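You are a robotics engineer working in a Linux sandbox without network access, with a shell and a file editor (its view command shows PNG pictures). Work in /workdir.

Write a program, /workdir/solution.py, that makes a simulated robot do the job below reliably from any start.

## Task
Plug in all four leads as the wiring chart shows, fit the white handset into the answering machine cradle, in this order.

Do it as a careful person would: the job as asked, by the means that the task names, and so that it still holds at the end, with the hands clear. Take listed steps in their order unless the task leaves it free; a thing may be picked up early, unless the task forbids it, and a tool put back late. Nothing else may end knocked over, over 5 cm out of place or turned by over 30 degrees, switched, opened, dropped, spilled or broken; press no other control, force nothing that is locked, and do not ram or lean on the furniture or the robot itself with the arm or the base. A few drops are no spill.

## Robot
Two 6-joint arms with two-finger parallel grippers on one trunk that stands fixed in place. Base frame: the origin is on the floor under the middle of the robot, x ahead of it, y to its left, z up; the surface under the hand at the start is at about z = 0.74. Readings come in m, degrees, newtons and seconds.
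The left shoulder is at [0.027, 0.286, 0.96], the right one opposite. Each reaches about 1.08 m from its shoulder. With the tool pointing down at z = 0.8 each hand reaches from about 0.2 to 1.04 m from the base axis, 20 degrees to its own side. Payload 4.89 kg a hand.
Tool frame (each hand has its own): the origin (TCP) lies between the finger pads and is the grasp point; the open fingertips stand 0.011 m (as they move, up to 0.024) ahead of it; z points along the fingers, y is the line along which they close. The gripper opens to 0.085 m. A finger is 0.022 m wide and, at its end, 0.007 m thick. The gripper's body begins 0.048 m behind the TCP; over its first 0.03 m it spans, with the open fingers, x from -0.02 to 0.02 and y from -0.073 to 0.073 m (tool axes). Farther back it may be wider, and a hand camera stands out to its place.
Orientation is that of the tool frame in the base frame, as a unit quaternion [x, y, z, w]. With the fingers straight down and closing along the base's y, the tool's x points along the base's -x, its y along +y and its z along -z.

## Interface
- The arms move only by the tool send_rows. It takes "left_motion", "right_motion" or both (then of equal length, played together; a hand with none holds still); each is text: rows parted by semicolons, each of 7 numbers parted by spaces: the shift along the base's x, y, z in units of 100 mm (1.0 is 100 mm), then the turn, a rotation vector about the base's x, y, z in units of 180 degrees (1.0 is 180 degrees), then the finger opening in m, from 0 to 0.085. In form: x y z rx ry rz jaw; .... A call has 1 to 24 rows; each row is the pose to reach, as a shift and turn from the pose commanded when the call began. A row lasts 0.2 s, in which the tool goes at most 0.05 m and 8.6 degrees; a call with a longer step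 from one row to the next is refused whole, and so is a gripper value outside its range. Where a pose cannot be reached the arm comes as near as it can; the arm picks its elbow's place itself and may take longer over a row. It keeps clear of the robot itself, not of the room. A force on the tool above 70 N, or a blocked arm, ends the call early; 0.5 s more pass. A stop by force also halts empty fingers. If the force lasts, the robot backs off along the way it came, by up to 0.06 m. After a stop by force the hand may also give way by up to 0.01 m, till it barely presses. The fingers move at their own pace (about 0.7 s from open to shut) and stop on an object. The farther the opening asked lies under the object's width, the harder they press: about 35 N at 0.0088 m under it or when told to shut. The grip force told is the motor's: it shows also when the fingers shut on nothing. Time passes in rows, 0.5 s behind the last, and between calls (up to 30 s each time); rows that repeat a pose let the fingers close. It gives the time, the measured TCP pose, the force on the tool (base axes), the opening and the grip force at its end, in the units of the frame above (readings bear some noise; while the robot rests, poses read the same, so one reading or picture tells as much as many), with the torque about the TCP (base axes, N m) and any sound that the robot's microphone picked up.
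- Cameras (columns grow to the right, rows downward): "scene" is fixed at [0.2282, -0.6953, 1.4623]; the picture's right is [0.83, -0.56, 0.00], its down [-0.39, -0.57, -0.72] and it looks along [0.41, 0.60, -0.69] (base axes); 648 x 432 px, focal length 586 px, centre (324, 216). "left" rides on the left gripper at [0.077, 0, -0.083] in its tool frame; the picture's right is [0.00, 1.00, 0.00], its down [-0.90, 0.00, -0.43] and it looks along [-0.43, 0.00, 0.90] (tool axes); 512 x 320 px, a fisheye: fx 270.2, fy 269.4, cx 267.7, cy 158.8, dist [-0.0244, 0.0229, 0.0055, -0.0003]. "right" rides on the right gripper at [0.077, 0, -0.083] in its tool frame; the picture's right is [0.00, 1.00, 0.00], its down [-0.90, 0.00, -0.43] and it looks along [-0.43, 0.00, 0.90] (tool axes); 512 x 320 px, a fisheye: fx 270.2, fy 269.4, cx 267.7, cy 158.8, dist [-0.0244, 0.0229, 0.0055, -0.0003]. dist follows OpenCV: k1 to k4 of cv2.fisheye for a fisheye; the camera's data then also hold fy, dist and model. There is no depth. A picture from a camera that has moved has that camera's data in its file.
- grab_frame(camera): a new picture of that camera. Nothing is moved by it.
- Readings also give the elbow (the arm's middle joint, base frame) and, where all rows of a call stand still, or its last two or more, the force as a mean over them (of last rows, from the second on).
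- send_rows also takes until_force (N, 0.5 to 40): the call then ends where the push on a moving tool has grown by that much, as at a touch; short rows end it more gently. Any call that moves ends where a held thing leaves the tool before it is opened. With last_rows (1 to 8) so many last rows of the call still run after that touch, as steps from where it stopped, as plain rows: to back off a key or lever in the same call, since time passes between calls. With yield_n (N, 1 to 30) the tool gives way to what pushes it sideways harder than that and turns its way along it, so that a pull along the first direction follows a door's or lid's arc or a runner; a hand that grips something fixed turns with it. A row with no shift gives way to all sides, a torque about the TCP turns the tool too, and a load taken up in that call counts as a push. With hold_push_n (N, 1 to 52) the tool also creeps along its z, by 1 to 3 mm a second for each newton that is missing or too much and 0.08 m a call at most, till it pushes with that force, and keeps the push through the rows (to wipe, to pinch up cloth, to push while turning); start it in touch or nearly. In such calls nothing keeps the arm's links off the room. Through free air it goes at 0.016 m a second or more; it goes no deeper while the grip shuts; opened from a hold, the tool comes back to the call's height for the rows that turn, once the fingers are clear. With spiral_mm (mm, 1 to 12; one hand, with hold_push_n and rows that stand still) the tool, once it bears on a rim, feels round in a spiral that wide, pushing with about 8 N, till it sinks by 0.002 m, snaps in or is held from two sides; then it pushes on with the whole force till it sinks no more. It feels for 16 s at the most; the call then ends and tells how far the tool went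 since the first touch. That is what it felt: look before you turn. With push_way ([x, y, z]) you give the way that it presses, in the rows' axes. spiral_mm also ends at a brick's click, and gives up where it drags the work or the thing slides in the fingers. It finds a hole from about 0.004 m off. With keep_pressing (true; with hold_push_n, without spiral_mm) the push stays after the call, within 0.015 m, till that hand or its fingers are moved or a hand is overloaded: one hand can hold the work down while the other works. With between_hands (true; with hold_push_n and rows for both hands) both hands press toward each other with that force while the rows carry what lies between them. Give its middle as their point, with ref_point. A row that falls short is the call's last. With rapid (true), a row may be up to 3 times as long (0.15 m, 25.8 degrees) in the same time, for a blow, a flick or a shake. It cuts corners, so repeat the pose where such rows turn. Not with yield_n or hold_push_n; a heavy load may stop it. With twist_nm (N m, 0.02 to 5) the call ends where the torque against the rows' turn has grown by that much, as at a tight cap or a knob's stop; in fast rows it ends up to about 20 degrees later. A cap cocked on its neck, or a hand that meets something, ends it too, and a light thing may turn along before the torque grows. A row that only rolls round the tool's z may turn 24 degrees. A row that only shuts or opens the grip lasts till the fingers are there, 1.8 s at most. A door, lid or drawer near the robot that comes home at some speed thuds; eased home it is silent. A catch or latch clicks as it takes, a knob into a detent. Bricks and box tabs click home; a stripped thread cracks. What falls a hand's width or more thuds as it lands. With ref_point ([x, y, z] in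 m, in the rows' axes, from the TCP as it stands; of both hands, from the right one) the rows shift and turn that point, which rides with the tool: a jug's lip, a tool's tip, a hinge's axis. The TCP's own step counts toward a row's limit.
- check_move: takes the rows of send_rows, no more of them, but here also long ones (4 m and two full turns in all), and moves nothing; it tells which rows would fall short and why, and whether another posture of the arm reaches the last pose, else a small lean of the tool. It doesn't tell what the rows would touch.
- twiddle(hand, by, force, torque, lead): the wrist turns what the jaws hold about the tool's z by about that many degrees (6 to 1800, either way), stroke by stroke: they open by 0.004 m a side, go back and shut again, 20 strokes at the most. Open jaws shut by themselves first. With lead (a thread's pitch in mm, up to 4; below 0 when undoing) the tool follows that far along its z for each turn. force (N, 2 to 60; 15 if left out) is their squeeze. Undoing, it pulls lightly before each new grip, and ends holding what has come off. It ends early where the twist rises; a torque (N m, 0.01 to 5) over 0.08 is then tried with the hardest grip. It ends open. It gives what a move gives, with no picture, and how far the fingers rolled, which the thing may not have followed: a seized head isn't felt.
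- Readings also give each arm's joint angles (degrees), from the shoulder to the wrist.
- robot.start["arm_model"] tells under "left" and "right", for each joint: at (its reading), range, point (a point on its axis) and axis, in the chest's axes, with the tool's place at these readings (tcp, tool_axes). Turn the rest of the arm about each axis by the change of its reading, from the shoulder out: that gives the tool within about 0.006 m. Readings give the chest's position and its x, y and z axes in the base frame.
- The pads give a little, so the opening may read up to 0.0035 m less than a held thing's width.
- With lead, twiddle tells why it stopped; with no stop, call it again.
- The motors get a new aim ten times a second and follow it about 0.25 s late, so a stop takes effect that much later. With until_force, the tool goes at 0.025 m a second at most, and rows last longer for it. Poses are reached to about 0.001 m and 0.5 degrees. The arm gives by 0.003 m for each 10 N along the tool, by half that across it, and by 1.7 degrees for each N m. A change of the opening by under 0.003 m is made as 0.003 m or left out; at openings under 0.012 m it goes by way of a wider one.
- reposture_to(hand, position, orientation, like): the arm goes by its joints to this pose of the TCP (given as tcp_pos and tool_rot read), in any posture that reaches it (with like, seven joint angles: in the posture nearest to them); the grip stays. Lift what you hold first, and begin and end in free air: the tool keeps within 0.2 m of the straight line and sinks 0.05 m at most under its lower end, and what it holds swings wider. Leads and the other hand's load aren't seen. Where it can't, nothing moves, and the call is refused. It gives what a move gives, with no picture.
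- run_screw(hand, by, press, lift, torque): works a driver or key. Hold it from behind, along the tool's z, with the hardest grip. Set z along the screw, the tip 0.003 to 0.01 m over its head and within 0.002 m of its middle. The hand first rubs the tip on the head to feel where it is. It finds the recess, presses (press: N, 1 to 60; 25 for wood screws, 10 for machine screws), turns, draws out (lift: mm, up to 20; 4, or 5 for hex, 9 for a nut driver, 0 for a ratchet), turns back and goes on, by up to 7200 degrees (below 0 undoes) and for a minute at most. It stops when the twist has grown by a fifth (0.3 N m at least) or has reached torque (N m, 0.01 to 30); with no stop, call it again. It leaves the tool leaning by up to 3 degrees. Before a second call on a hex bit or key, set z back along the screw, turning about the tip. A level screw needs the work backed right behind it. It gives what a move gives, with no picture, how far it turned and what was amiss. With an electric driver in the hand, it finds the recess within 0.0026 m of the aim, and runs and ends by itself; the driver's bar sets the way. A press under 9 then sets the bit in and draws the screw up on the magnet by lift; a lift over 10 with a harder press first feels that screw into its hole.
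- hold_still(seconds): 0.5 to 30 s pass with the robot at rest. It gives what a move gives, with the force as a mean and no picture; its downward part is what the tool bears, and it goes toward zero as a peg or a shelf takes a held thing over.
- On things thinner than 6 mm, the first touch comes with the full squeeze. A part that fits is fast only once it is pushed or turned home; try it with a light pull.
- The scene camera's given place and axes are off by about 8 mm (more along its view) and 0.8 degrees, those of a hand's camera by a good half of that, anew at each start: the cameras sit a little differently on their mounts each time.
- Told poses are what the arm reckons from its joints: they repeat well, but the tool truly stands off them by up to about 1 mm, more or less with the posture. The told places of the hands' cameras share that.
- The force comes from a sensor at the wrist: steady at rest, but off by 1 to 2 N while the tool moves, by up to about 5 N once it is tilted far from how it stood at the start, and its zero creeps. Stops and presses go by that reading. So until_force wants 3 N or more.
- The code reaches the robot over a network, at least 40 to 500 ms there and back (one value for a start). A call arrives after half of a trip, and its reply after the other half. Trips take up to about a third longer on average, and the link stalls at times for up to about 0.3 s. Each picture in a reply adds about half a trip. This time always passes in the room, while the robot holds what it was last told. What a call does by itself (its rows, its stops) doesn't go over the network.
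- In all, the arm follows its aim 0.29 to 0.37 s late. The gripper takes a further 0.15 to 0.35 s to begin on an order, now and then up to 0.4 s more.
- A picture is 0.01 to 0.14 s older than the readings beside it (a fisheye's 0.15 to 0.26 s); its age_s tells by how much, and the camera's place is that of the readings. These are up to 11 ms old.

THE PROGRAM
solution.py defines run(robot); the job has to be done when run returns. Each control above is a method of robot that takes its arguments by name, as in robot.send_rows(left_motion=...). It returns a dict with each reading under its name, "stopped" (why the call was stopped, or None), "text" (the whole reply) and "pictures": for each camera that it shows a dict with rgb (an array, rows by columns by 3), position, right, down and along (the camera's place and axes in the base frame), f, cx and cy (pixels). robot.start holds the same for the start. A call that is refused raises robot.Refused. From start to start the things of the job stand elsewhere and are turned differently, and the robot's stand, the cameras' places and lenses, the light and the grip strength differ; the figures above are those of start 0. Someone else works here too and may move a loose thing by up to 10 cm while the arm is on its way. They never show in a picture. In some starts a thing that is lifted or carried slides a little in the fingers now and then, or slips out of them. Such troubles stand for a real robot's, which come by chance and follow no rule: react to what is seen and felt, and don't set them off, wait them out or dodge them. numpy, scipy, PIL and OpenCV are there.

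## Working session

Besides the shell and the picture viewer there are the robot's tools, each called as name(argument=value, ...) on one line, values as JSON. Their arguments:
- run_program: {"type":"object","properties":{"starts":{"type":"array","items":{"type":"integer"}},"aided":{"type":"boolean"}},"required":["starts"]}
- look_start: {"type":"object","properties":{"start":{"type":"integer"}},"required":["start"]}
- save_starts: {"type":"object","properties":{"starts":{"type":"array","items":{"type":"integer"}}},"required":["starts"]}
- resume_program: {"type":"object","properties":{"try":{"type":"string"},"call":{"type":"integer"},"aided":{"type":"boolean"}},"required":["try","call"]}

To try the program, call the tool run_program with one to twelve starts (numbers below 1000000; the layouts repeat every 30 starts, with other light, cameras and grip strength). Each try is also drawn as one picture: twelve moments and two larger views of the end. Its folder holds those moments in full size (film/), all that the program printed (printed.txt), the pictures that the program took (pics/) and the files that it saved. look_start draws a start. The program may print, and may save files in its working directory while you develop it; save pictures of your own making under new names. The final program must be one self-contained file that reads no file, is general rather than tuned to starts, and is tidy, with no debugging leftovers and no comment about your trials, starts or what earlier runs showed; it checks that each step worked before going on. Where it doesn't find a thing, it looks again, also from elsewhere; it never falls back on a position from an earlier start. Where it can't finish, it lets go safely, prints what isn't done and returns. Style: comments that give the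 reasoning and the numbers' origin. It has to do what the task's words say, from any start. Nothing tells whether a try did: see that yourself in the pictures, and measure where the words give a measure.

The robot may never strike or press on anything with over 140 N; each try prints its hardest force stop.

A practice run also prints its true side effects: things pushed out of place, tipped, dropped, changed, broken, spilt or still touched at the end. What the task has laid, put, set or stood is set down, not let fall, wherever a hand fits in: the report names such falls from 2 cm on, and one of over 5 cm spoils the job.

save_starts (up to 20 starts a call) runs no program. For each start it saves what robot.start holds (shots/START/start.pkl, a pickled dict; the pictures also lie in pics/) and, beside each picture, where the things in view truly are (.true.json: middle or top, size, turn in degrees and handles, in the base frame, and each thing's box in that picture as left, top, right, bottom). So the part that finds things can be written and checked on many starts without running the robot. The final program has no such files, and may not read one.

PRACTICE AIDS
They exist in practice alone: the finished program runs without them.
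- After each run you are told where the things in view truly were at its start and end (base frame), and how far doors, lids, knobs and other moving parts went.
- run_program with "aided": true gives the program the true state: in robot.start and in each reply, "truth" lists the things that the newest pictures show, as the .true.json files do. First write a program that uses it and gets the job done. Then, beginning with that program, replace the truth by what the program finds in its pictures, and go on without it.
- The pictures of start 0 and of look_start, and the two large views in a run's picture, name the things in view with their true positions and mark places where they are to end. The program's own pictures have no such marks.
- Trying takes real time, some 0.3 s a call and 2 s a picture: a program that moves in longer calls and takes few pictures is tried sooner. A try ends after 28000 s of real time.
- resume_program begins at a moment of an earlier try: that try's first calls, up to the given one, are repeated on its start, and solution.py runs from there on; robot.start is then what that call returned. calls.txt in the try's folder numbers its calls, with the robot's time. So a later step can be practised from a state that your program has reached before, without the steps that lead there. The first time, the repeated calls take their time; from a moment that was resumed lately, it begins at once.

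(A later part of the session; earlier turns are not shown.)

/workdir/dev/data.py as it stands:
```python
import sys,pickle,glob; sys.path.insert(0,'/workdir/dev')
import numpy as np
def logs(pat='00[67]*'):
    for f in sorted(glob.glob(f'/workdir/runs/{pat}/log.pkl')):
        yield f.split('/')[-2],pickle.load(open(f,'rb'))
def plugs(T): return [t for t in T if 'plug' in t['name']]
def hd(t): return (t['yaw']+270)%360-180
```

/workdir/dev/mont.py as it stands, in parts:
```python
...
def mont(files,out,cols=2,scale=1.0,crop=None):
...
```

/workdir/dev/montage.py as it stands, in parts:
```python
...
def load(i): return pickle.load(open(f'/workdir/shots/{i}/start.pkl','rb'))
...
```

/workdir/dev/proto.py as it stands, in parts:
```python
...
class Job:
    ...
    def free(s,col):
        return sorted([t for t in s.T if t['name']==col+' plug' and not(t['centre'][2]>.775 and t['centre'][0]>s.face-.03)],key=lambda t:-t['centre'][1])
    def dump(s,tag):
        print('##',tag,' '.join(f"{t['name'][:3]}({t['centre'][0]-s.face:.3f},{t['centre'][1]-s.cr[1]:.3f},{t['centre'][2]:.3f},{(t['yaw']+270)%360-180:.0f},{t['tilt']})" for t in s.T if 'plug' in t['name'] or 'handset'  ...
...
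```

View /workdir/view/a.png

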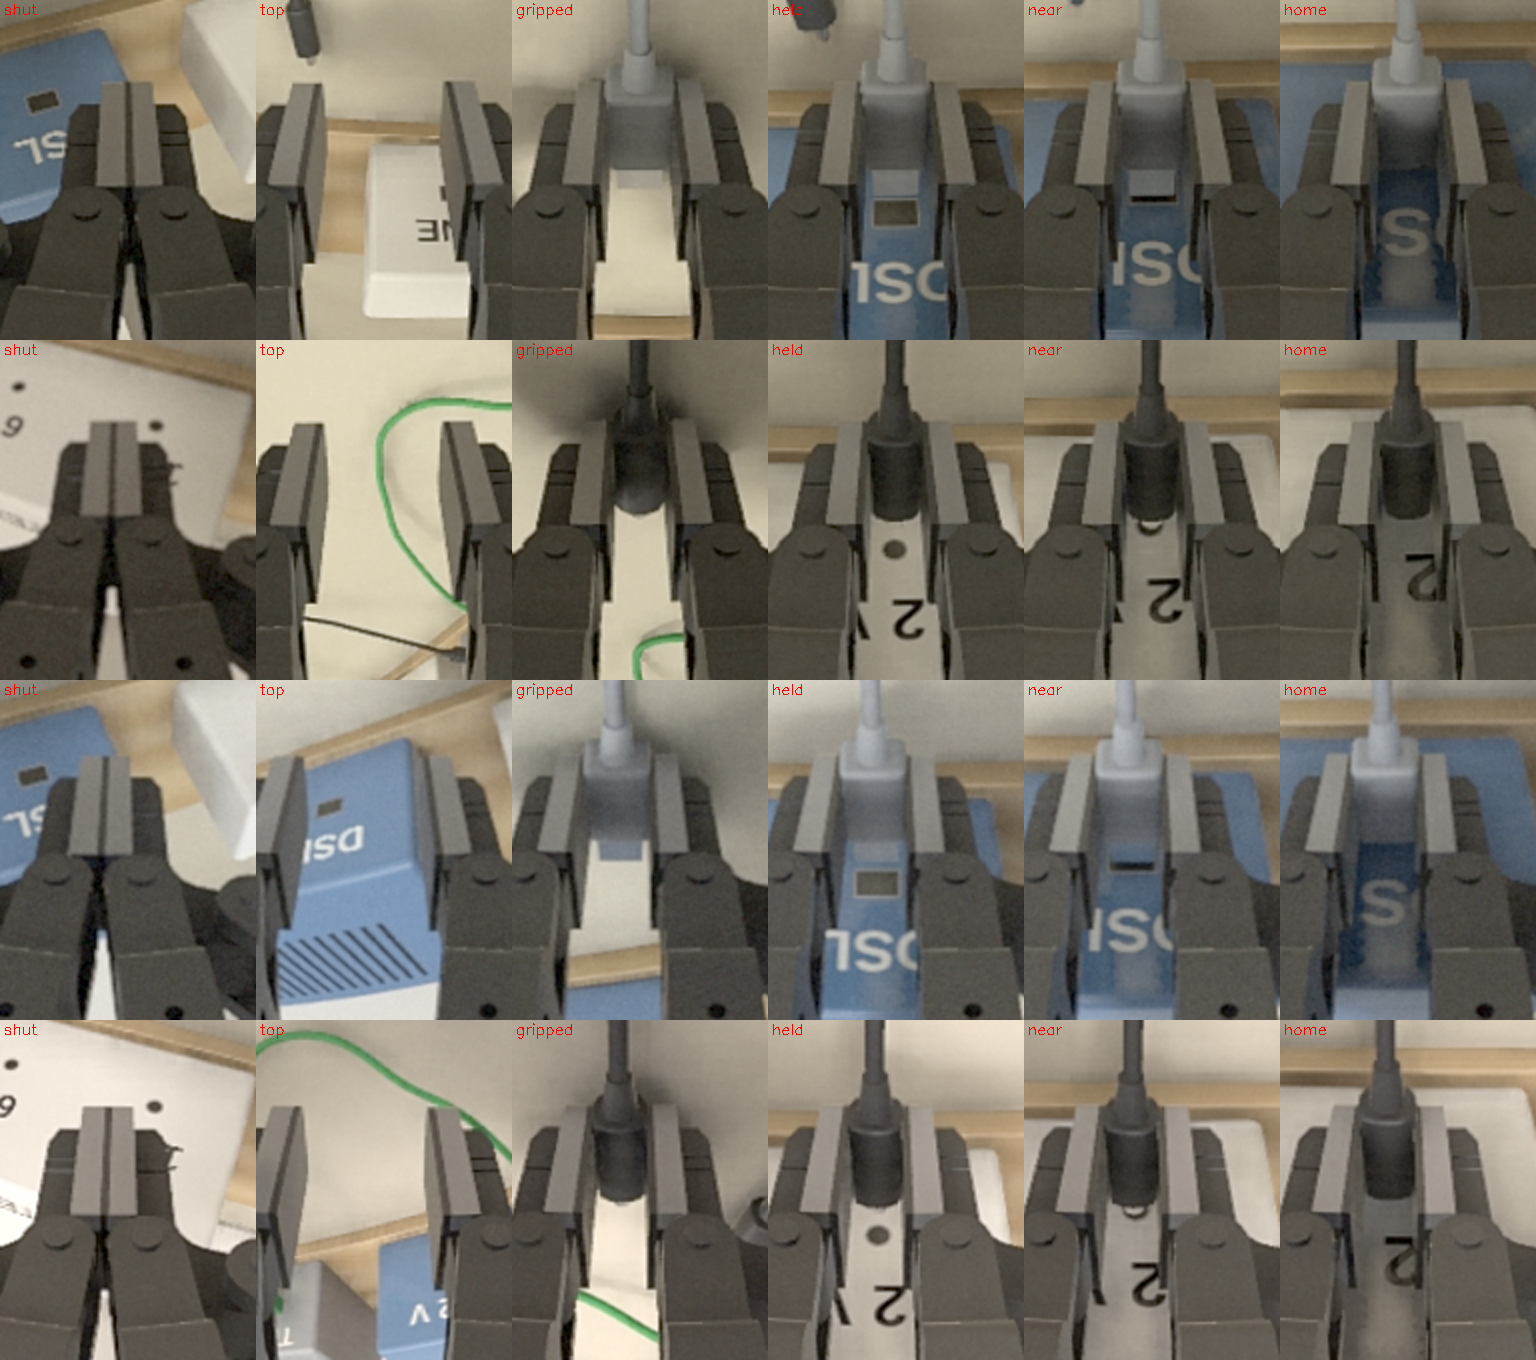

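save_starts(starts=[30,31,32,33,34,35,36,37,38,39,40,41,42,43,44,45,46,47,48,49])

```text
shots/30: start.pkl, pics/000_scene.true.json, pics/000_right.true.json, pics/000_left.true.json
shots/31: start.pkl, pics/000_scene.true.json, pics/000_right.true.json, pics/000_left.true.json
shots/32: start.pkl, pics/000_scene.true.json, pics/000_right.true.json, pics/000_left.true.json
shots/33: start.pkl, pics/000_scene.true.json, pics/000_right.true.json, pics/000_left.true.json
shots/34: start.pkl, pics/000_scene.true.json, pics/000_right.true.json, pics/000_left.true.json
shots/35: start.pkl, pics/000_scene.true.json, pics/000_right.true.json, pics/000_left.true.json
shots/36: start.pkl, pics/000_scene.true.json, pics/000_right.true.json, pics/000_left.true.json
shots/37: start.pkl, pics/000_scene.true.json, pics/000_right.true.json, pics/000_left.true.json
shots/38: start.pkl, pics/000_scene.true.json, pics/000_right.true.json, pics/000_left.true.json
shots/39: start.pkl, pics/000_scene.true.json, pics/000_right.true.json, pics/000_left.true.json
shots/40: start.pkl, pics/000_scene.true.json, pics/000_right.true.json, pics/000_left.true.json
shots/41: start.pkl, pics/000_scene.true.json, pics/000_right.true.json, pics/000_left.true.json
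shots/42: start.pkl, pics/000_scene.true.json, pics/000_right.true.json, pics/000_left.true.json
shots/43: start.pkl, pics/000_scene.true.json, pics/000_right.true.json, pics/000_left.true.json
shots/44: start.pkl, pics/000_scene.true.json, pics/000_right.true.json, pics/000_left.true.json
shots/45: start.pkl, pics/000_scene.true.json, pics/000_right.true.json, pics/000_left.true.json
shots/46: start.pkl, pics/000_scene.true.json, pics/000_right.true.json, pics/000_left.true.json
shots/47: start.pkl, pics/000_scene.true.json, pics/000_right.true.json, pics/000_left.true.json
shots/48: start.pkl, pics/000_scene.true.json, pics/000_right.true.json, pics/000_left.true.json
shots/49: start.pkl, pics/000_scene.true.json, pics/000_right.true.json, pics/000_left.true.json
```

save_starts(starts=[50,51,52,53,54,55,56,57,58,59,60,61,62,63,64,65,66,67,68,69])

```text
shots/50: start.pkl, pics/000_scene.true.json, pics/000_right.true.json, pics/000_left.true.json
shots/51: start.pkl, pics/000_scene.true.json, pics/000_right.true.json, pics/000_left.true.json
shots/52: start.pkl, pics/000_scene.true.json, pics/000_right.true.json, pics/000_left.true.json
shots/53: start.pkl, pics/000_scene.true.json, pics/000_right.true.json, pics/000_left.true.json
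shots/54: start.pkl, pics/000_scene.true.json, pics/000_right.true.json, pics/000_left.true.json
shots/55: start.pkl, pics/000_scene.true.json, pics/000_right.true.json, pics/000_left.true.json
shots/56: start.pkl, pics/000_scene.true.json, pics/000_right.true.json, pics/000_left.true.json
shots/57: start.pkl, pics/000_scene.true.json, pics/000_right.true.json, pics/000_left.true.json
shots/58: start.pkl, pics/000_scene.true.json, pics/000_right.true.json, pics/000_left.true.json
shots/59: start.pkl, pics/000_scene.true.json, pics/000_right.true.json, pics/000_left.true.json
shots/60: start.pkl, pics/000_scene.true.json, pics/000_right.true.json, pics/000_left.true.json
shots/61: start.pkl, pics/000_scene.true.json, pics/000_right.true.json, pics/000_left.true.json
shots/62: start.pkl, pics/000_scene.true.json, pics/000_right.true.json, pics/000_left.true.json
shots/63: start.pkl, pics/000_scene.true.json, pics/000_right.true.json, pics/000_left.true.json
shots/64: start.pkl, pics/000_scene.true.json, pics/000_right.true.json, pics/000_left.true.json
shots/65: start.pkl, pics/000_scene.true.json, pics/000_right.true.json, pics/000_left.true.json
shots/66: start.pkl, pics/000_scene.true.json, pics/000_right.true.json, pics/000_left.true.json
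shots/67: start.pkl, pics/000_scene.true.json, pics/000_right.true.json, pics/000_left.true.json
shots/68: start.pkl, pics/000_scene.true.json, pics/000_right.true.json, pics/000_left.true.json
shots/69: start.pkl, pics/000_scene.true.json, pics/000_right.true.json, pics/000_left.true.json
```

```bash
cd /workdir; python3 - <<'E'
import sys; sys.path.insert(0,'/workdir/dev')
from data import *
st=pickle.load(open('shots/0/start.pkl','rb')); print(st['arm_model']['right']['range'],st['arm_model']['right']['at']); print(st['pictures']['left'].keys(), st['pictures']['scene'].keys())
for name,L in logs():
    s=[(r['pictures'][c]['rgb'][:186].max(2)>=252).mean() for t,c,r,_ in L]; m=[np.median(r['pictures'][c]['rgb'][:186]) for t,c,r,_ in L]
    print(name,np.round(np.percentile(s,[50,90,100]),3),np.percentile(m,[0,50,100]))
E
for s in runs/007*; do echo $s $(grep -c 'heard: snap' $s/printed.txt) $(grep -o 'heard: [a-z ,]*' $s/printed.txt | sort | uniq -c | tr '\n' ' '); done; grep -B3 -A3 'depth \[ 8.6' runs/007_start21/printed.txt | cut -c1-250;  grep -m2 'heard' runs/007_start1/printed.txt | cut -c1-300; du -sh runs; df -h . | tail -1
```

```text
[[-170.0, 170.0], [-95.0, 112.0], [0.0, 0.0], [2.0, 164.0], [-66.0, 273.0], [-170.0, 170.0], [-175.0, 175.0]] [1.88, 13.54, 0.0, 81.89, 95.45, 89.95, 1.94]
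dict_keys(['position', 'right', 'down', 'along', 'f', 'cx', 'cy', 'fy', 'dist', 'model', 'age_s', 'rgb']) dict_keys(['position', 'right', 'down', 'along', 'f', 'cx', 'cy', 'age_s', 'rgb'])
006_start14 [0.    0.    0.002] [ 88.  117.5 162. ]
006_start24 [0.    0.028 0.329] [110. 152. 212.]
006_start26 [0.    0.    0.005] [105. 145. 192.]
006_start6 [0.    0.    0.011] [100. 136. 173.]
007_start1 [0.    0.094 0.25 ] [113. 150. 208.]
007_start13 [0. 0. 0.] [ 83. 116. 161.]
007_start19 [0.   0.   0.02] [118. 149. 201.]
007_start2 [0. 0. 0.] [ 74.  116.5 179. ]
007_start21 [0.    0.007 0.246] [109.  157.5 201. ]
007_start28 [0. 0. 0.] [ 94.  124.5 182. ]
007_start3 [0.    0.    0.003] [ 81.  122.5 174. ]
007_start5 [0.    0.098 0.499] [ 89. 138. 192.]
runs/007_start1 8 8 heard: snap
runs/007_start13 8 8 heard: snap
runs/007_start19 8 8 heard: snap
runs/007_start2 8 8 heard: snap
runs/007_start21 7 7 heard: snap
runs/007_start28 7 7 heard: snap
runs/007_start3 8 8 heard: snap
runs/007_start5 8 8 heard: snap
   168.8 left  err [ 0.  -0.5 -1. ] [-0.  -0.3  0. ] F [2.3, 0.7, -1.1] gap 0.0147 42.2 ["stopped in row 4 (left hand): FORCE; the commanded pose now lies on the row's line, as far along as th"]
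depth [ 2.7 -0.5 -1.1]
   170.4 left  err [ 0.  -0.5  0.1] [-0.  -0.7 -0.1] F [7.2, -0.2, 0.2] gap 0.0147 42.4 ["stopped in row 5 (left hand): FORCE; the commanded pose now lies on the row's line, as far along as th"]
depth [ 8.6 -0.5  0. ]
   172.4 left  err [ 0.  -0.4  0.1] [-0.  -0.7 -0.1] F [-0.59, 0.53, 0.4] gap 0.0296 0.0 []
   175.2 left  err [-1.5  0.1 -0. ] [ 0.  -0.3  0.1] F [0.9, 0.7, -0.3] gap 0.0296 0.2 []
   176.3 left  err [-1.6  0.3  0.4] [ 0.  -0.1  0.1] F [0.2, 0.6, -0.1] gap 0.0296 0.1 []
   89.3 left  err [ 0.  -0.2  0.3] [ 0.1 -0.7 -0. ] F [-3.1, -0.8, -0.7] gap 0.0149 40.5 ['heard: snap', "stopped in row 6 (left hand): FORCE; the commanded pose now lies on the row's line, as far along as th"]
   120.8 left  err [ 0.  -0.3  0.5] [ 0.2 -0.2 -0.1] F [-0.5, 0.5, -1.8] gap 0.0152 40.7 ['heard: snap', "stopped in row 6 (left hand): FORCE; the commanded pose now lies on the row's line, as far along as th"]
916M	runs
/dev/vda        252G  2.5G   79G   4% /
```

```bash
cd /workdir; python3 - <<'E'
import sys; sys.path.insert(0,'/workdir/dev')
from data import *; from cam import *; from mont import mont
C=[]
for name,L in logs():
    c=[((r['pictures'][cam]['rgb'][:186].max(2)>=252).mean(),name,tag,r['pictures'][cam]['rgb']) for tag,cam,r,st in L if tag in('survey','top','pre') or 'handset' in tag]
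    C+=sorted(c,key=lambda x:-x[0])[:2]
for s in range(70):
    st=pickle.load(open(f'shots/{s}/start.pkl','rb'))
    for cam in('left','right'):
        rgb=st['pictures'][cam]['rgb']; C.append(((rgb[:186].max(2)>=252).mean(),str(s),cam,rgb))
C.sort(key=lambda x:-x[0]); ims=[]
for f,name,tag,rgb in C[:9]:
    d=cv2.GaussianBlur(np.log(rgb.astype(np.float32)+8),(0,0),.8); b=d[...,2]-d[...,0]; b-=np.median(b[60:200,150:400])
    a=rgb[:,:,::-1].copy(); cv2.putText(a,f'{name} {tag} {f:.2f}',(3,14),0,.5,(0,0,255),1)
    ims+=[a,np.clip(b*400+128,0,255).astype(np.uint8)[...,None].repeat(3,2)]
mont(ims,'/workdir/view/a.png',4,.75)
E
```

```text
(no output)
```

View /workdir/view/a.png

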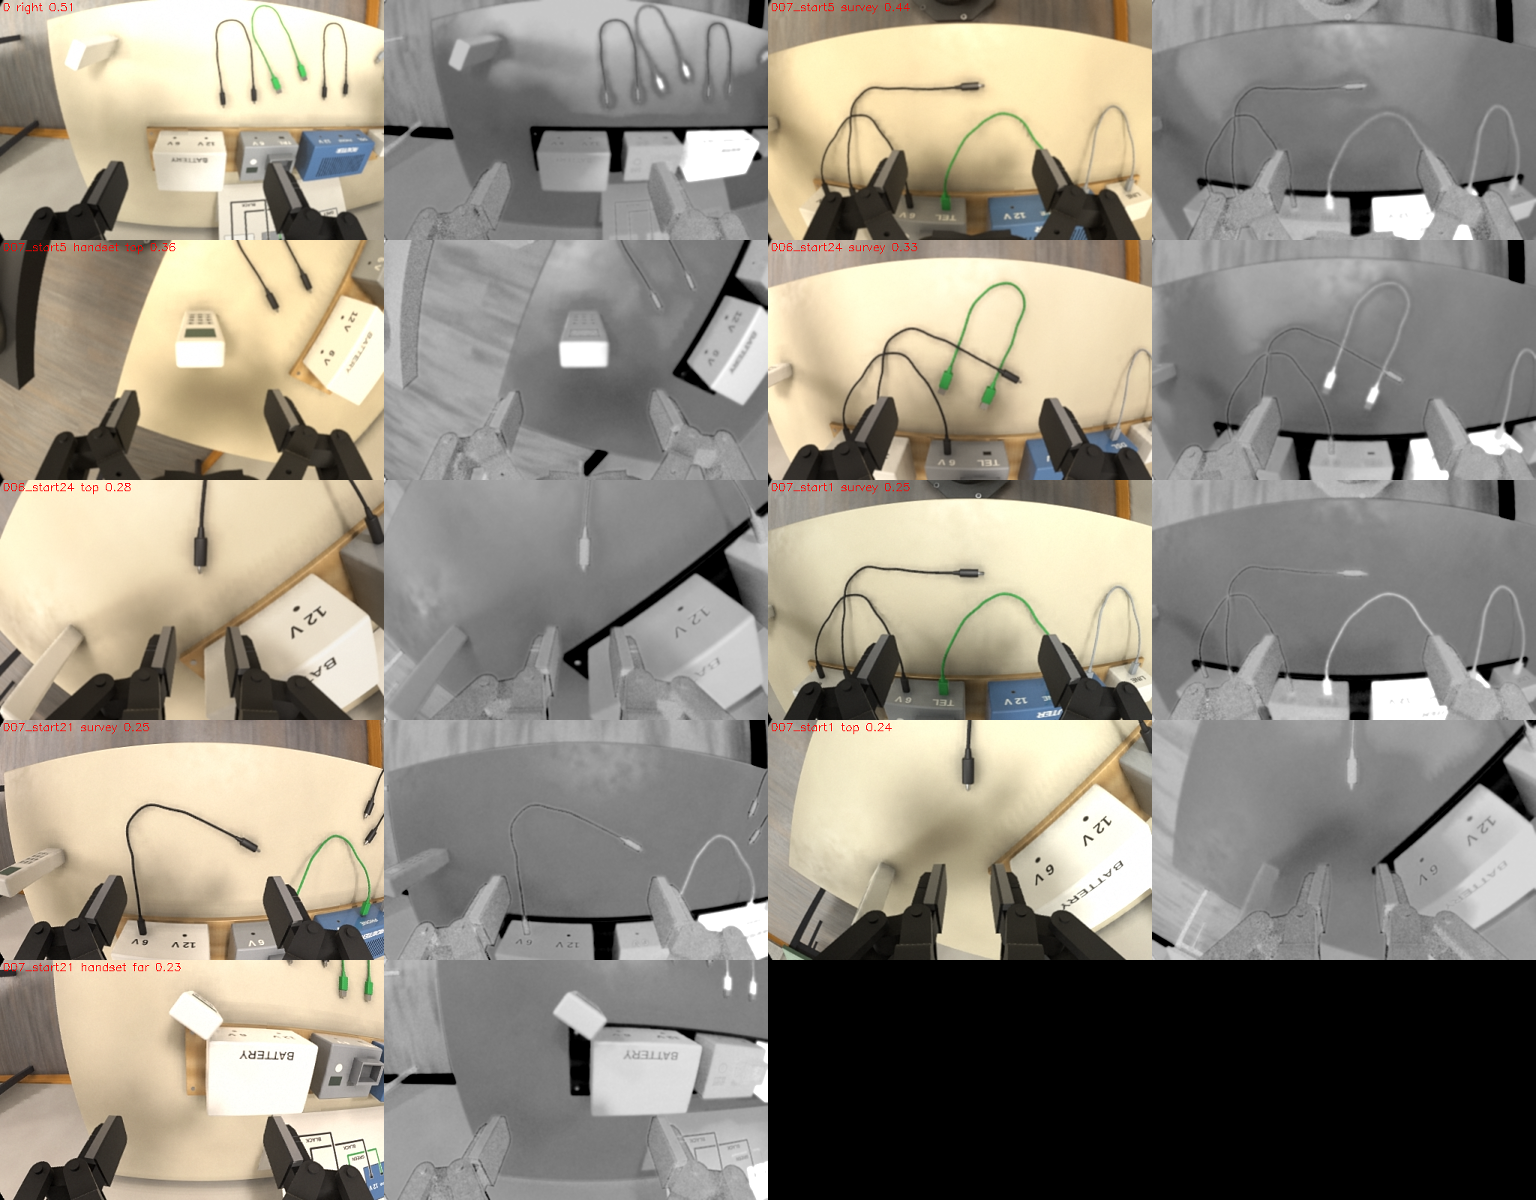

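```bash
cd /workdir; cat > dev/see.py <<'E'
from functools import cached_property, lru_cache
from itertools import product

import cv2
import numpy as np
from scipy.optimize import least_squares
from scipy.spatial import ConvexHull
from scipy.spatial.transform import Rotation

TABLE = 0.74
UP = np.array([0.0, 0.0, 1.0])


def turn(yaw, pitch=0.0, roll=0.0):
    """Axes of a thing that heads toward yaw, with its nose pitched up (degrees)."""
    return Rotation.from_euler("ZYX", [yaw, -pitch, roll], degrees=True).as_matrix()


def box(x, y, z):
    """Corners of a box with these ranges in mm, in m."""
    return np.array(list(product(x, y, z)), float) / 1000


def rod(*rings):
    """Hull points of a round part along x, from its (x, diameter) rings in mm, in m."""
    around = np.linspace(0, 2 * np.pi, 12, endpoint=False)
    return np.array([(x, d / 2 * np.cos(a), d / 2 * np.sin(a))
                     for x, d in rings for a in around]) / 1000


def ramp(values, low, high):
    return np.clip((values - low) / (high - low), 0, 1)


@lru_cache
def lens_rays(shape, fx, fy, cx, cy, dist):
    """The direction of every pixel in the camera's axes."""
    rows, columns = np.indices(shape)
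    x, y = (columns - cx) / fx, (rows - cy) / fy
    radius = np.maximum(np.hypot(x, y), 1e-9)
    angles = np.linspace(0, 1.5, 600)
    angle = np.interp(radius, bend(angles, dist), angles)
    return np.dstack([x / radius * np.sin(angle), y / radius * np.sin(angle), np.cos(angle)])


def bend(angle, dist):
    """OpenCV's fisheye law: the radius, in focal lengths, of a ray at this angle."""
    return angle * np.polyval([*dist[::-1], 1], angle ** 2)


class View:
    """A hand camera's picture, with the geometry and the colour measures that go with it."""

    def __init__(self, picture, mount, fingers, board):
        self.rgb = np.asarray(picture["rgb"])
        self.lens = (picture["f"], picture["fy"], picture["cx"], picture["cy"],
                     tuple(picture["dist"]))
        told = np.array([picture["right"], picture["down"], picture["along"]]).T
        self.told = np.array(picture["position"]), Rotation.from_matrix(told).as_matrix()
        self.fingers, self.board = fingers, board
        self.remount(mount)

    def remount(self, mount):
        """Correct the told camera by a shift and a rotation vector in its own axes."""
        place, axes = self.told
        self.place = place + axes @ mount[:3]
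        self.axes = axes @ Rotation.from_rotvec(mount[3:]).as_matrix()
        return self

    def pixel(self, points):
        fx, fy, cx, cy, dist = self.lens
        q = (points - self.place) @ self.axes
        off = np.maximum(np.hypot(q[..., 0], q[..., 1]), 1e-9)
        scale = bend(np.arctan2(off, q[..., 2]), dist) / off
        return np.stack([fx * q[..., 0] * scale + cx, fy * q[..., 1] * scale + cy], -1)

    def sample(self, image, points, smooth=cv2.INTER_LINEAR):
        """The image's values at a 2-D array of points; NaN outside the picture."""
        uv = self.pixel(points).astype(np.float32)
        return np.concatenate([
            cv2.remap(image, part, None, smooth, borderValue=np.nan)
            for part in np.array_split(uv, len(uv) // 30000 + 1)])  # remap's size limit

    @cached_property
    def rays(self):
        return lens_rays(self.rgb.shape[:2], *self.lens) @ self.axes.T

    def outline(self, parts, rays):
        """Each ray's distance in pixels from the outline of convex parts, below 0 inside."""
        distances = []
        for points in parts:
            faces = ConvexHull(np.vstack([points - self.place, np.zeros(3)])).equations
            sides = faces[np.abs(faces[:, 3]) < 1e-9, :3]  # the faces through the camera
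            distances.append((rays @ sides.T).max(-1) if len(sides) else np.ones(rays.shape[:-1]))
        return np.min(distances, 0) * self.lens[0]

    @cached_property
    def unhidden(self):
        """The pixels that the hand's own fingers leave free."""
        return self.outline(self.fingers, self.rays) > 0

    @cached_property
    def bare(self):
        """The pixels whose background is the bare table."""
        steps = (TABLE - self.place[2]) / np.minimum(self.rays[..., 2:], -1e-6)
        hits = (self.place + self.rays * steps - self.board)[..., :2]
        on_table = np.all((hits > TABLE_TOP[0]) & (hits < TABLE_TOP[1]), -1)
        beside_board = self.outline([part + self.board for part in BOARD], self.rays) > 0
        return on_table & beside_board & self.unhidden

    @cached_property
    def logs(self):
        """Log colours: their differences hold under any brightness. The 8 tames dark grain."""
        return np.log(cv2.GaussianBlur(self.rgb.astype(np.float32), (0, 0), 0.7) + 8)

    def tone(self, colour):
        """How much each pixel looks like this colour, 0 to 1; NaN where that can't be told."""
        red, green, blue = np.moveaxis(self.logs, -1, 0)
        if colour == "blue":
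            return np.where(self.unhidden, ramp(blue - red, 0.2, 0.45), np.nan).astype(np.float32)
        burnt = self.rgb >= 250
        table = self.bare & ~burnt.any(-1)
        if table.sum() < 500:
            return np.full(red.shape, np.nan, np.float32)
        over_red = blue - red - np.median((blue - red)[table])
        over_green = blue - green - np.median((blue - green)[table])
        greenness = ramp(over_red / 2 - over_green, 0.15, 0.45)
        paleness = np.minimum(over_red, 1.2 * over_green)
        if colour == "green":
            tone = greenness
        elif colour == "white":
            tone = np.where(burnt[..., 1], np.where(burnt[..., 2], 1, 0.3), ramp(paleness, 0.025, 0.095))
        else:
            bright = self.logs.mean(-1)
            around = cv2.morphologyEx(cv2.blur(bright, (9, 9)), cv2.MORPH_CLOSE, np.ones((45, 45)))
            darkness = around - bright
            if colour == "black":
                tone = ramp(darkness + np.minimum(over_red, 0.1) * 2, 0.35, 0.85) * ramp(darkness, .3, .5) * (1 - greenness)
            else:
                tone = ramp(paleness, 0.04, 0.14) * ramp(darkness, 0.75, 0.5) * ~burnt[..., 1]
        return np.where(self.bare, tone, np.nan).astype(np.float32)

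    def fit(self, tone, parts, pose_of, count):
        """Move a thing till its outline follows the tone.

        pose_of(x) gives its (centre, axes) for count small changes x, in mm or degrees.
        Returns x and a score: the tone inside the outline less the tone just outside it.
        """
        def placed(x):
            centre, axes = pose_of(x)
            return [centre + part @ axes.T for part in parts]

        def surroundings(x):
            uv = self.pixel(np.vstack(placed(x)))
            left, top = np.maximum(uv.min(0) - 14, 0).astype(int)
            right, bottom = np.maximum(uv.max(0) + 15, 0).astype(int)
            rays = self.rays[top:bottom, left:right].reshape(-1, 3)
            return rays, tone[top:bottom, left:right].ravel(), self.outline(placed(x), rays)

        x = np.zeros(count)
        for reach in (8, 4):  # pixels: first a wide, soft edge, then a sharp one
            rays, seen, distance = surroundings(x)
            near = (np.abs(distance) < reach) & ~np.isnan(seen)
            if near.sum() < 60:
                return x, 0.0
            rays, seen = rays[near], seen[near]
            x = least_squares(
                lambda x: np.r_[0.5 - 0.5 * np.tanh(self.outline(placed(x), rays) * 4 / reach) - seen, 0.01 * x],
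                x, loss="soft_l1", f_scale=0.3, x_scale=3, ftol=1e-3, max_nfev=15).x
        _, seen, distance = surroundings(x)
        inside, outside = seen[distance < -1], seen[(distance > 2) & (distance < 6)]
        if min(np.isfinite(inside).sum() - 0.5 * inside.size, np.isfinite(outside).sum()) <= 0:
            return x, 0.0
        return x, np.nanmean(inside) - np.nanmean(outside)

    def find(self, shape, area, yaws, most):
        """Up to most things of this shape whose middle lies in an area, the best first."""
        tone = self.tone(shape.colour)
        low, high = area
        spots = np.stack(np.meshgrid(*[np.arange(a, b, shape.step) for a, b in zip(low[:2], high[:2])],
                                     TABLE + shape.height), -1).reshape(-1, 1, 3)
        spots = spots[~(self.sample(tone, spots)[:, 0] < 0.4) if shape.colour == "blue" else self.sample(cv2.dilate(np.nan_to_num(tone), np.ones((3, 3))), spots)[:, 0] > 0.5]
        if not len(spots):
            return []
        votes = np.array([np.nan_to_num(self.sample(tone, spots + shape.probes @ turn(yaw).T), nan=0.3)
                          @ shape.weights for yaw in yaws])
        found = []
        for _ in range(most):
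            k, i = np.unravel_index(votes.argmax(), votes.shape)
            if votes[k, i] < 0.4:
                break
            spot, yaw = spots[i, 0], yaws[k]
            votes[:, np.linalg.norm(spots[:, 0] - spot, axis=1) < shape.apart] = 0
            turns = len(yaws) > 1

            def pose_of(x):
                return spot + [x[0] / 1000, x[1] / 1000, 0], turn(yaw + x[2] * turns)

            x, score = self.fit(tone, shape.parts, pose_of, 3)
            found.append(Thing(shape, pose_of(x)[0], wrap(yaw + x[2] * turns), score))
        return sorted(found, key=lambda thing: -thing.score)


def wrap(angle):
    return (angle + 180) % 360 - 180


from collections import namedtuple
Thing = namedtuple("Thing", "shape centre yaw score")
Shape = namedtuple("Shape", "colour parts height probes weights step apart")


def plug_shape(colour, parts, height):
    inside = box((-9, 0, 9), (-4, 0, 4), [0]), box((-18, -23, -30), [0], [0])
    outside = box((-8, 0, 8), (-14, 14), [0]), box([-23], (-9, 9), [0]), box([34], [0], [0])
    weights = np.r_[[0.7 / 9] * 9, [0.3 / 3] * 3, [-0.5 / 6] * 6, [-0.3 / 2] * 2, -0.15]
    return Shape(colour, parts, height, np.vstack([*inside, *outside]), weights, 0.002, 0.018)


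def block_shape(colour, x, y, z, height=None):
    probes = box(*[np.linspace(-0.42 * s, 0.42 * s, 2 + round(s / 35)) for s in (x, y, z)])
    return Shape(colour, [box(*[(-s / 2, s / 2) for s in (x, y, z)])], (height or z / 2) / 1000,
                 probes, np.full(len(probes), 1 / len(probes)), 0.005, 0.03)


TABLE_TOP = np.array([[-0.298, -0.567], [0.40, 0.72]])
BOARD = [box((-19, 150), (-315, 475), (0, 14)), box((-2, 135), (-282, 442), (0, 112)),
         box((130, 420), (-140, 310), (0, 130))]
RELIEF, BODY = rod((-25, 6), (-13, 8)), box((-13, 13), (-7.5, 7.5), (-6, 6))
PLUGS = {"grey": plug_shape("grey", [BODY, RELIEF, box((13, 24), (-5.8, 5.8), (-4, 4))], 0.006),
         "green": plug_shape("green", [BODY, RELIEF], 0.006),
         "black": plug_shape("black", [rod((-13, 13), (13, 13)), RELIEF], 0.0065)}
STANDING = block_shape("white", 28, 48, 148)
FLAT = block_shape("white", 148, 48, 28)
ON_EDGE = block_shape("white", 148, 28, 48)


def finger_parts(pos, axes, gap):
    """Boxes round the two fingers and their linkage, in the base frame."""
    inner = gap * 500 - 2
    parts = [box((-14, 14), (inner, inner + 19), (-30, 27)), box((-14, 14), (-inner, -inner - 19), (-30, 27)),
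             box((-24, 24), (-85, 85), (-80, -24))]
    return [pos + part @ axes.T for part in parts]
E
cat >> dev/data.py <<'E'
from scipy.spatial.transform import Rotation as Rot
def board_of(T): 
    c=np.array([t for t in T if 'cradle' in t['name']][0]['top']); return np.array([c[0]-.039,c[1],.74])
def view_of(entry,board,mount=np.zeros(6)):
    import see
    tag,cam,r,st=entry
    return see.View(r['pictures'][cam],mount,see.finger_parts(np.array(st[cam+'_tcp_pos']),Rot.from_quat(st[cam+'_tool_rot']).as_matrix(),st[cam+'_finger_gap']),board)
def tone_img(t):
    im=(np.nan_to_num(t)*255).astype(np.uint8)[...,None].repeat(3,2); im[np.isnan(t)]=(90,30,30); return im
E
python3 - <<'E'
import sys; sys.path.insert(0,'/workdir/dev')
from data import *; from see import *; from mont import mont
ims=[]
for name,tag,k in (('007_start5','survey',0),('007_start21','top',0),('007_start1','pre',2),('007_start19','survey',5),('007_start5','handset top',0),('007_start2','handset far',2)):
    L=pickle.load(open(f'runs/{name}/log.pkl','rb')); B=board_of(L[0][2]['truth'])
    v=view_of([e for e in L if e[0]==tag][k],B)
    a=v.rgb[:,:,::-1].copy(); a[~v.bare]=a[~v.bare]//2+np.array([60,0,0],np.uint8)
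    ims+=[a]+[tone_img(v.tone(c)) for c in ('grey','black','white')]
mont(ims,'view/a.png',4,.75)
E
```

```text
(no output)
```

View /workdir/view/a.png

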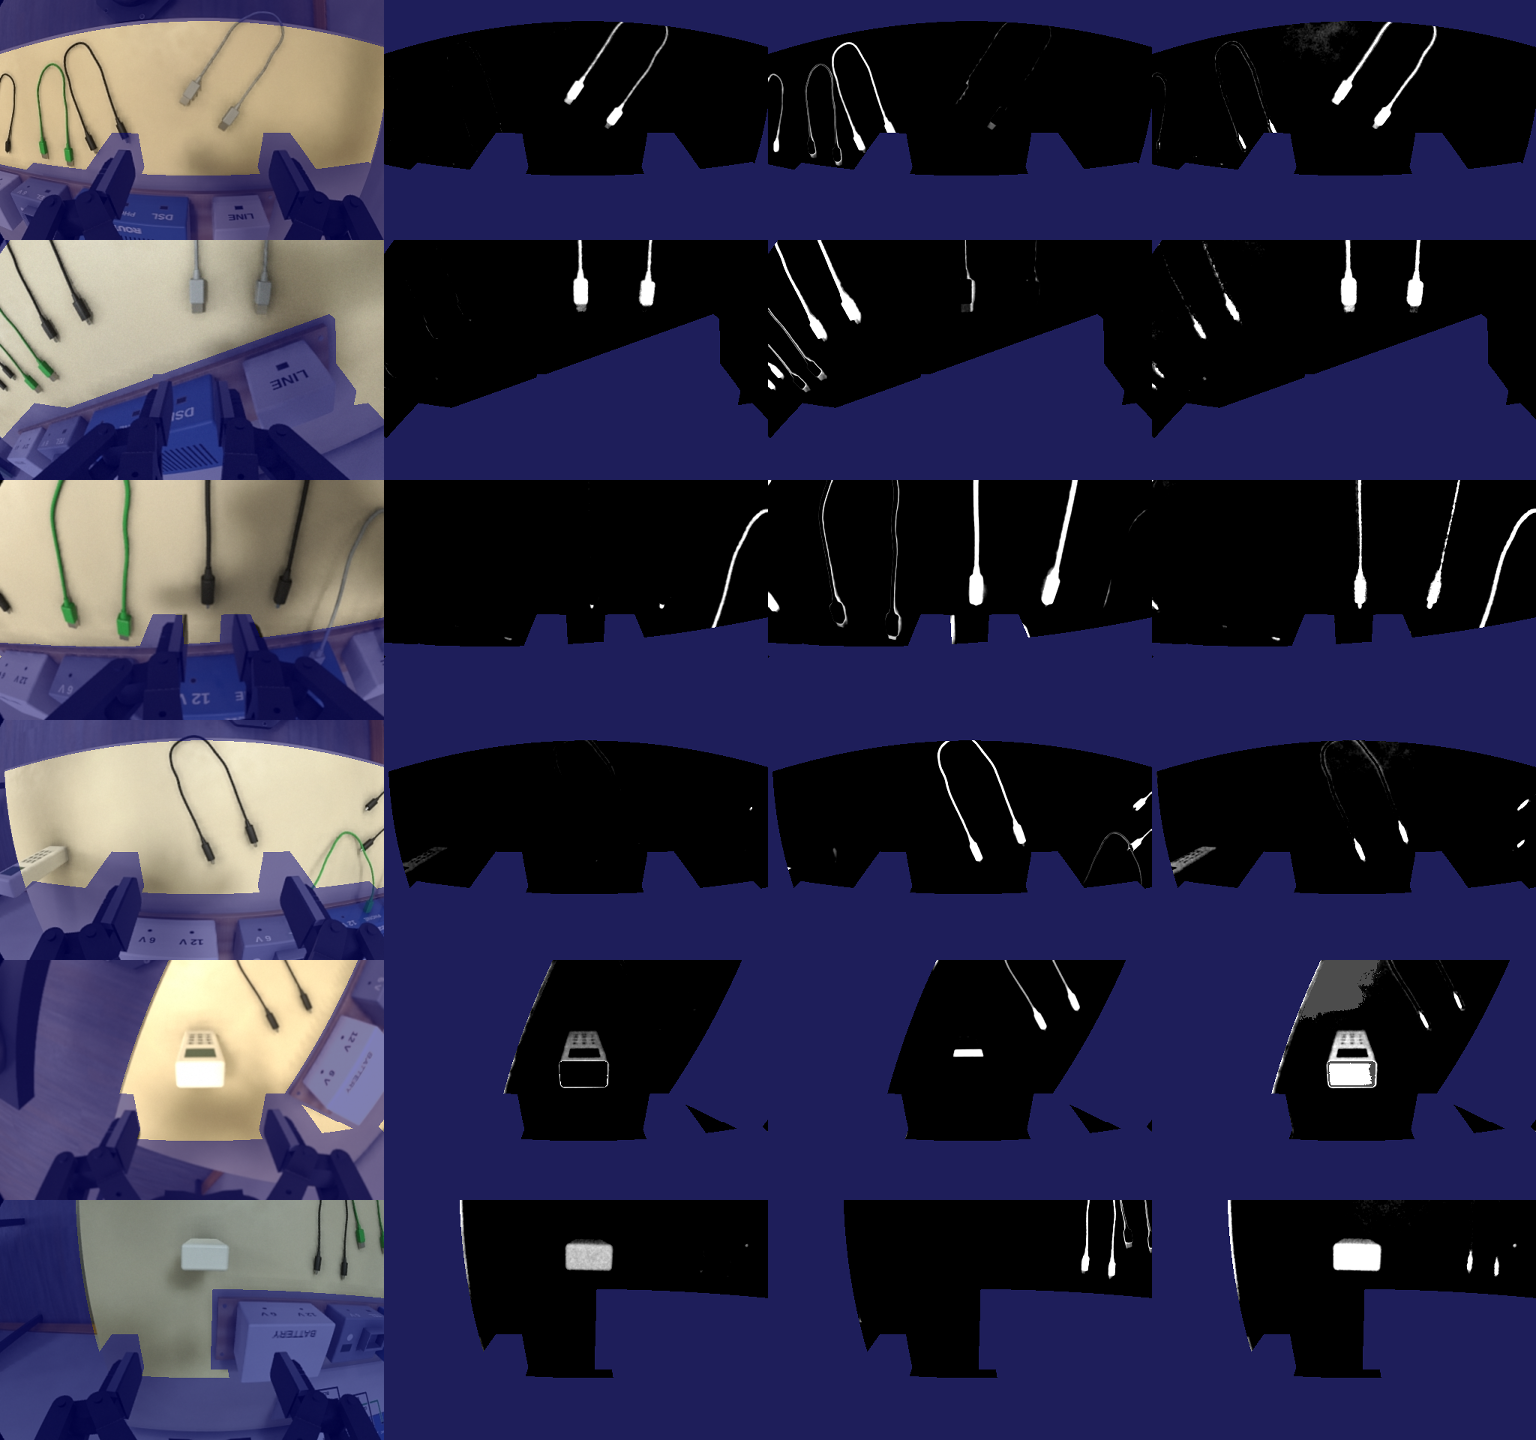

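```bash
cd /workdir; cat >> dev/see.py <<'E'


# socket: (y from the cradle's middle, width and height of its opening)
SOCKETS = {"LINE": (0.390, "square"), "DSL": (0.265, "square"), "PHONE": (0.195, "square"),
           "router 12 V": (0.125, "round"), "TEL": (0.012, "square"), "machine 6 V": (-0.052, "round"),
           "battery 12 V": (-0.165, "round"), "battery 6 V": (-0.235, "round")}
SOCKET_HEIGHT = 0.048


def socket_place(board, name):
    return board + [0, SOCKETS[name][0], SOCKET_HEIGHT]


def see_socket(view, board, name, reach, rim=0.004):
    """The pixel of a socket's middle, matched on the face within reach of its expected place."""
    step = 0.00025
    centre, square = socket_place(board, name), SOCKETS[name][1] == "square"
    half = np.array([0.0065, 0.0046] if square else [0.0033, 0.0033])

    def patch(margin):
        ny, nz = np.round((half + margin) / step)
        return np.stack(np.meshgrid(0, np.arange(-ny, ny + 1), np.arange(-nz, nz + 1),
                                    indexing="ij"), -1)[0] * step

    offsets = np.abs(patch(rim)[..., 1:])
    edge = (offsets - half).max(-1) if square else np.linalg.norm(offsets, axis=-1) - half[0]
    face = view.sample(view.rgb.max(2).astype(np.float32), centre + patch(rim + reach), cv2.INTER_CUBIC)
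    if np.isnan(face).any():
        return None
    match = cv2.matchTemplate(face, np.tanh(edge / 0.0007).astype(np.float32), cv2.TM_CCOEFF_NORMED)
    best = np.array(np.unravel_index(match.argmax(), match.shape))
    if match.max() < 0.85 or not np.all((best > 0) & (best < len(match) - 1)):
        return None
    return view.pixel(centre + np.r_[0, (best - len(match) // 2) * step])


def see_seam(view, pos, axes):
    """The column of the seam between the shut fingers, level with the TCP's near side."""
    point = pos + axes @ [0.011, 0, 0]
    u, v = view.pixel(point)
    grey = view.logs.mean(-1)

    def lopsidedness(column):
        strip = cv2.getRectSubPix(grey, (37, 17), (column, v + 6))
        return np.abs(strip - strip[:, ::-1]).mean()

    return point, min(u + np.arange(-20, 20, 0.1), key=lopsidedness)


def adjust(views, seam, board):
    mount, found = np.zeros(6), board.copy()
    for reach in (0.009, 0.003):
        sights = [(view, name, uv) for view in views for name in SOCKETS
                  if (uv := see_socket(view.remount(mount), found, name, reach)) is not None]

        def errors(x):
            seam_view, point, column = seam
            return np.concatenate(
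                [(view.remount(x[:6]).pixel(socket_place(x[6:], name)) - uv) / 0.3 for view, name, uv in sights]
                + [[(seam_view.remount(x[:6]).pixel(point)[0] - column) / 0.1],
                   x[:3] / 0.004, x[3:6] / 0.008, [(x[8] - TABLE) / 0.001]])

        fit = least_squares(errors, np.r_[mount, found], loss="soft_l1", x_scale=0.001)
        mount, found = fit.x[:6], fit.x[6:]
    return mount, found, sights, fit.fun
E
python3 - <<'E'
import sys,time; sys.path.insert(0,'/workdir/dev')
from data import *; from see import *
np.set_printoptions(precision=1,suppress=True,linewidth=200)
M={}; dy={n:[] for n in SOCKETS}
for name,L in logs('007*'):
    B=board_of(L[0][2]['truth'])
    for cam in('left','right'):
        t=time.time()
        V=[view_of(e,B) for e in L if e[0]=='calib' and e[1]==cam]; e=[e for e in L if e[0]=='shut' and e[1]==cam][0]; sv=view_of(e,B)
        pic=sv.told; R=pic[1]@np.array([[0,1,0],[-.903,0,-.43],[-.43,0,.903]]); pos=pic[0]-R@[.077,0,-.083]
        seam=(sv,*see_seam(sv,pos,R))
        m,b,S,f=adjust(V,seam,B+[.002,-.002,0]); M[name,cam]=(m,b)
        for (v,n,uv) in S:
            v.remount(m); p=socket_place(b,n); d=uv-v.pixel(p); J=(v.pixel(p+[0,.001,0])-v.pixel(p)); dy[n].append(d@J/(J@J))
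        print(name,cam,len(S),'mount',m[:3]*1000,np.round(np.degrees(m[3:]),2),'board',(b-B)*1000,'rms',np.round(np.sqrt(np.mean(f[:2*len(S)]**2))*.3,2),'seam',f[2*len(S)].round(1),np.round((pos-e[3][cam+'_tcp_pos'])*1000,1),round(time.time()-t,1))
for n in dy: print(n,len(dy[n]),np.round(np.median(dy[n]),2),np.round(np.std(dy[n]),2))
pickle.dump(M,open('dev/mounts.pkl','wb'))
E
```

```text
007_start1 left 23 mount [-6.6  5.2  2.4] [-0.4  0.  -0. ] board [-1.9 -0.7  0.4] rms 0.18 seam -0.3 [-0.   0.   0.2] 0.6
007_start1 right 23 mount [-0.3  1.   5.9] [ 0.1  0.3 -0. ] board [-2.2 -0.6 -0.1] rms 0.13 seam 0.0 [-0.4 -0.  -0. ] 0.6
007_start13 left 25 mount [-3.9 -0.5 -0.8] [ 0.2  0.3 -0.4] board [-0.7 -1.3  1. ] rms 0.22 seam -0.3 [ 0.1 -0.8  0. ] 0.6
007_start13 right 26 mount [4.9 1.8 6.7] [ 0.1  0.4 -0.2] board [-1.4 -1.   0.4] rms 0.18 seam -0.2 [-0.2 -1.  -0.3] 0.6
007_start19 left 27 mount [ 0.5 -5.8  0.4] [-0.5  0.4 -0.9] board [-0.2 -0.3  0.9] rms 0.13 seam -0.2 [0.9 0.1 0.5] 0.7
007_start19 right 22 mount [-6.1 -1.1  6.9] [-0.3 -0.1 -0. ] board [0.2 0.1 0. ] rms 0.13 seam -0.1 [1.2 0.1 0.1] 0.6
007_start2 left 27 mount [-1.   0.9  2.7] [ 0.2  0.7 -0.1] board [-0.6 -0.5 -0.1] rms 0.17 seam -0.1 [-0.1 -0.   0. ] 0.6
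007_start2 right 24 mount [-3.1  1.3 -5.9] [ 0.2 -0.2  0.1] board [-2.9  0.  -0.2] rms 0.18 seam 0.0 [-0.6  0.   0.2] 0.6
007_start21 left 27 mount [ 4.8  2.6 -2. ] [0.4 0.1 0.3] board [-2.5  0.   0.1] rms 0.12 seam -0.0 [-0.3  0.1  0.3] 0.6
007_start21 right 27 mount [ 3.8 -1.3  4. ] [-0.5  0.2 -0.1] board [-2.8  0.  -0.3] rms 0.11 seam -0.0 [-0.9  0.4 -0. ] 0.6
007_start28 left 28 mount [  4.4  -0.9 -14.1] [0.2 0.3 0.2] board [-2.2 -1.2  0.4] rms 0.19 seam -0.0 [ 1.8  0.2 -1.5] 0.6
007_start28 right 27 mount [-1.  -3.3  7. ] [ 0.1 -0.1 -0.2] board [-2.7 -0.9  0.2] rms 0.16 seam 0.1 [-0.8 -0.  -0.2] 0.6
007_start3 left 27 mount [-0.8  1.4  2. ] [0.3 0.3 0.5] board [0.  0.1 0.5] rms 0.21 seam -0.3 [ 0.7 -0.2  0.6] 0.6
007_start3 right 24 mount [ 2.9  0.2 -6.8] [0.1 0.2 0.2] board [-0.5 -1.  -0.2] rms 0.16 seam 0.1 [ 0.5 -0.5 -0.2] 0.6
007_start5 left 27 mount [-0.9  1.7 -0.7] [-0.4  0.1 -0.2] board [-1.5 -0.4  0.3] rms 0.16 seam -0.1 [0.8 0.1 0.4] 0.6
007_start5 right 24 mount [ -1.2   1.9 -16.7] [0.1 0.3 0.2] board [ 0.4 -0.7  0.5] rms 0.17 seam -0.3 [ 5.6 -2.  -4.2] 0.6
LINE 43 0.07 0.24
DSL 52 -0.03 0.22
PHONE 39 -0.06 0.26
router 12 V 60 -0.03 0.21
TEL 66 0.04 0.19
machine 6 V 55 0.01 0.21
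battery 12 V 56 0.01 0.18
battery 6 V 37 0.06 0.18
```

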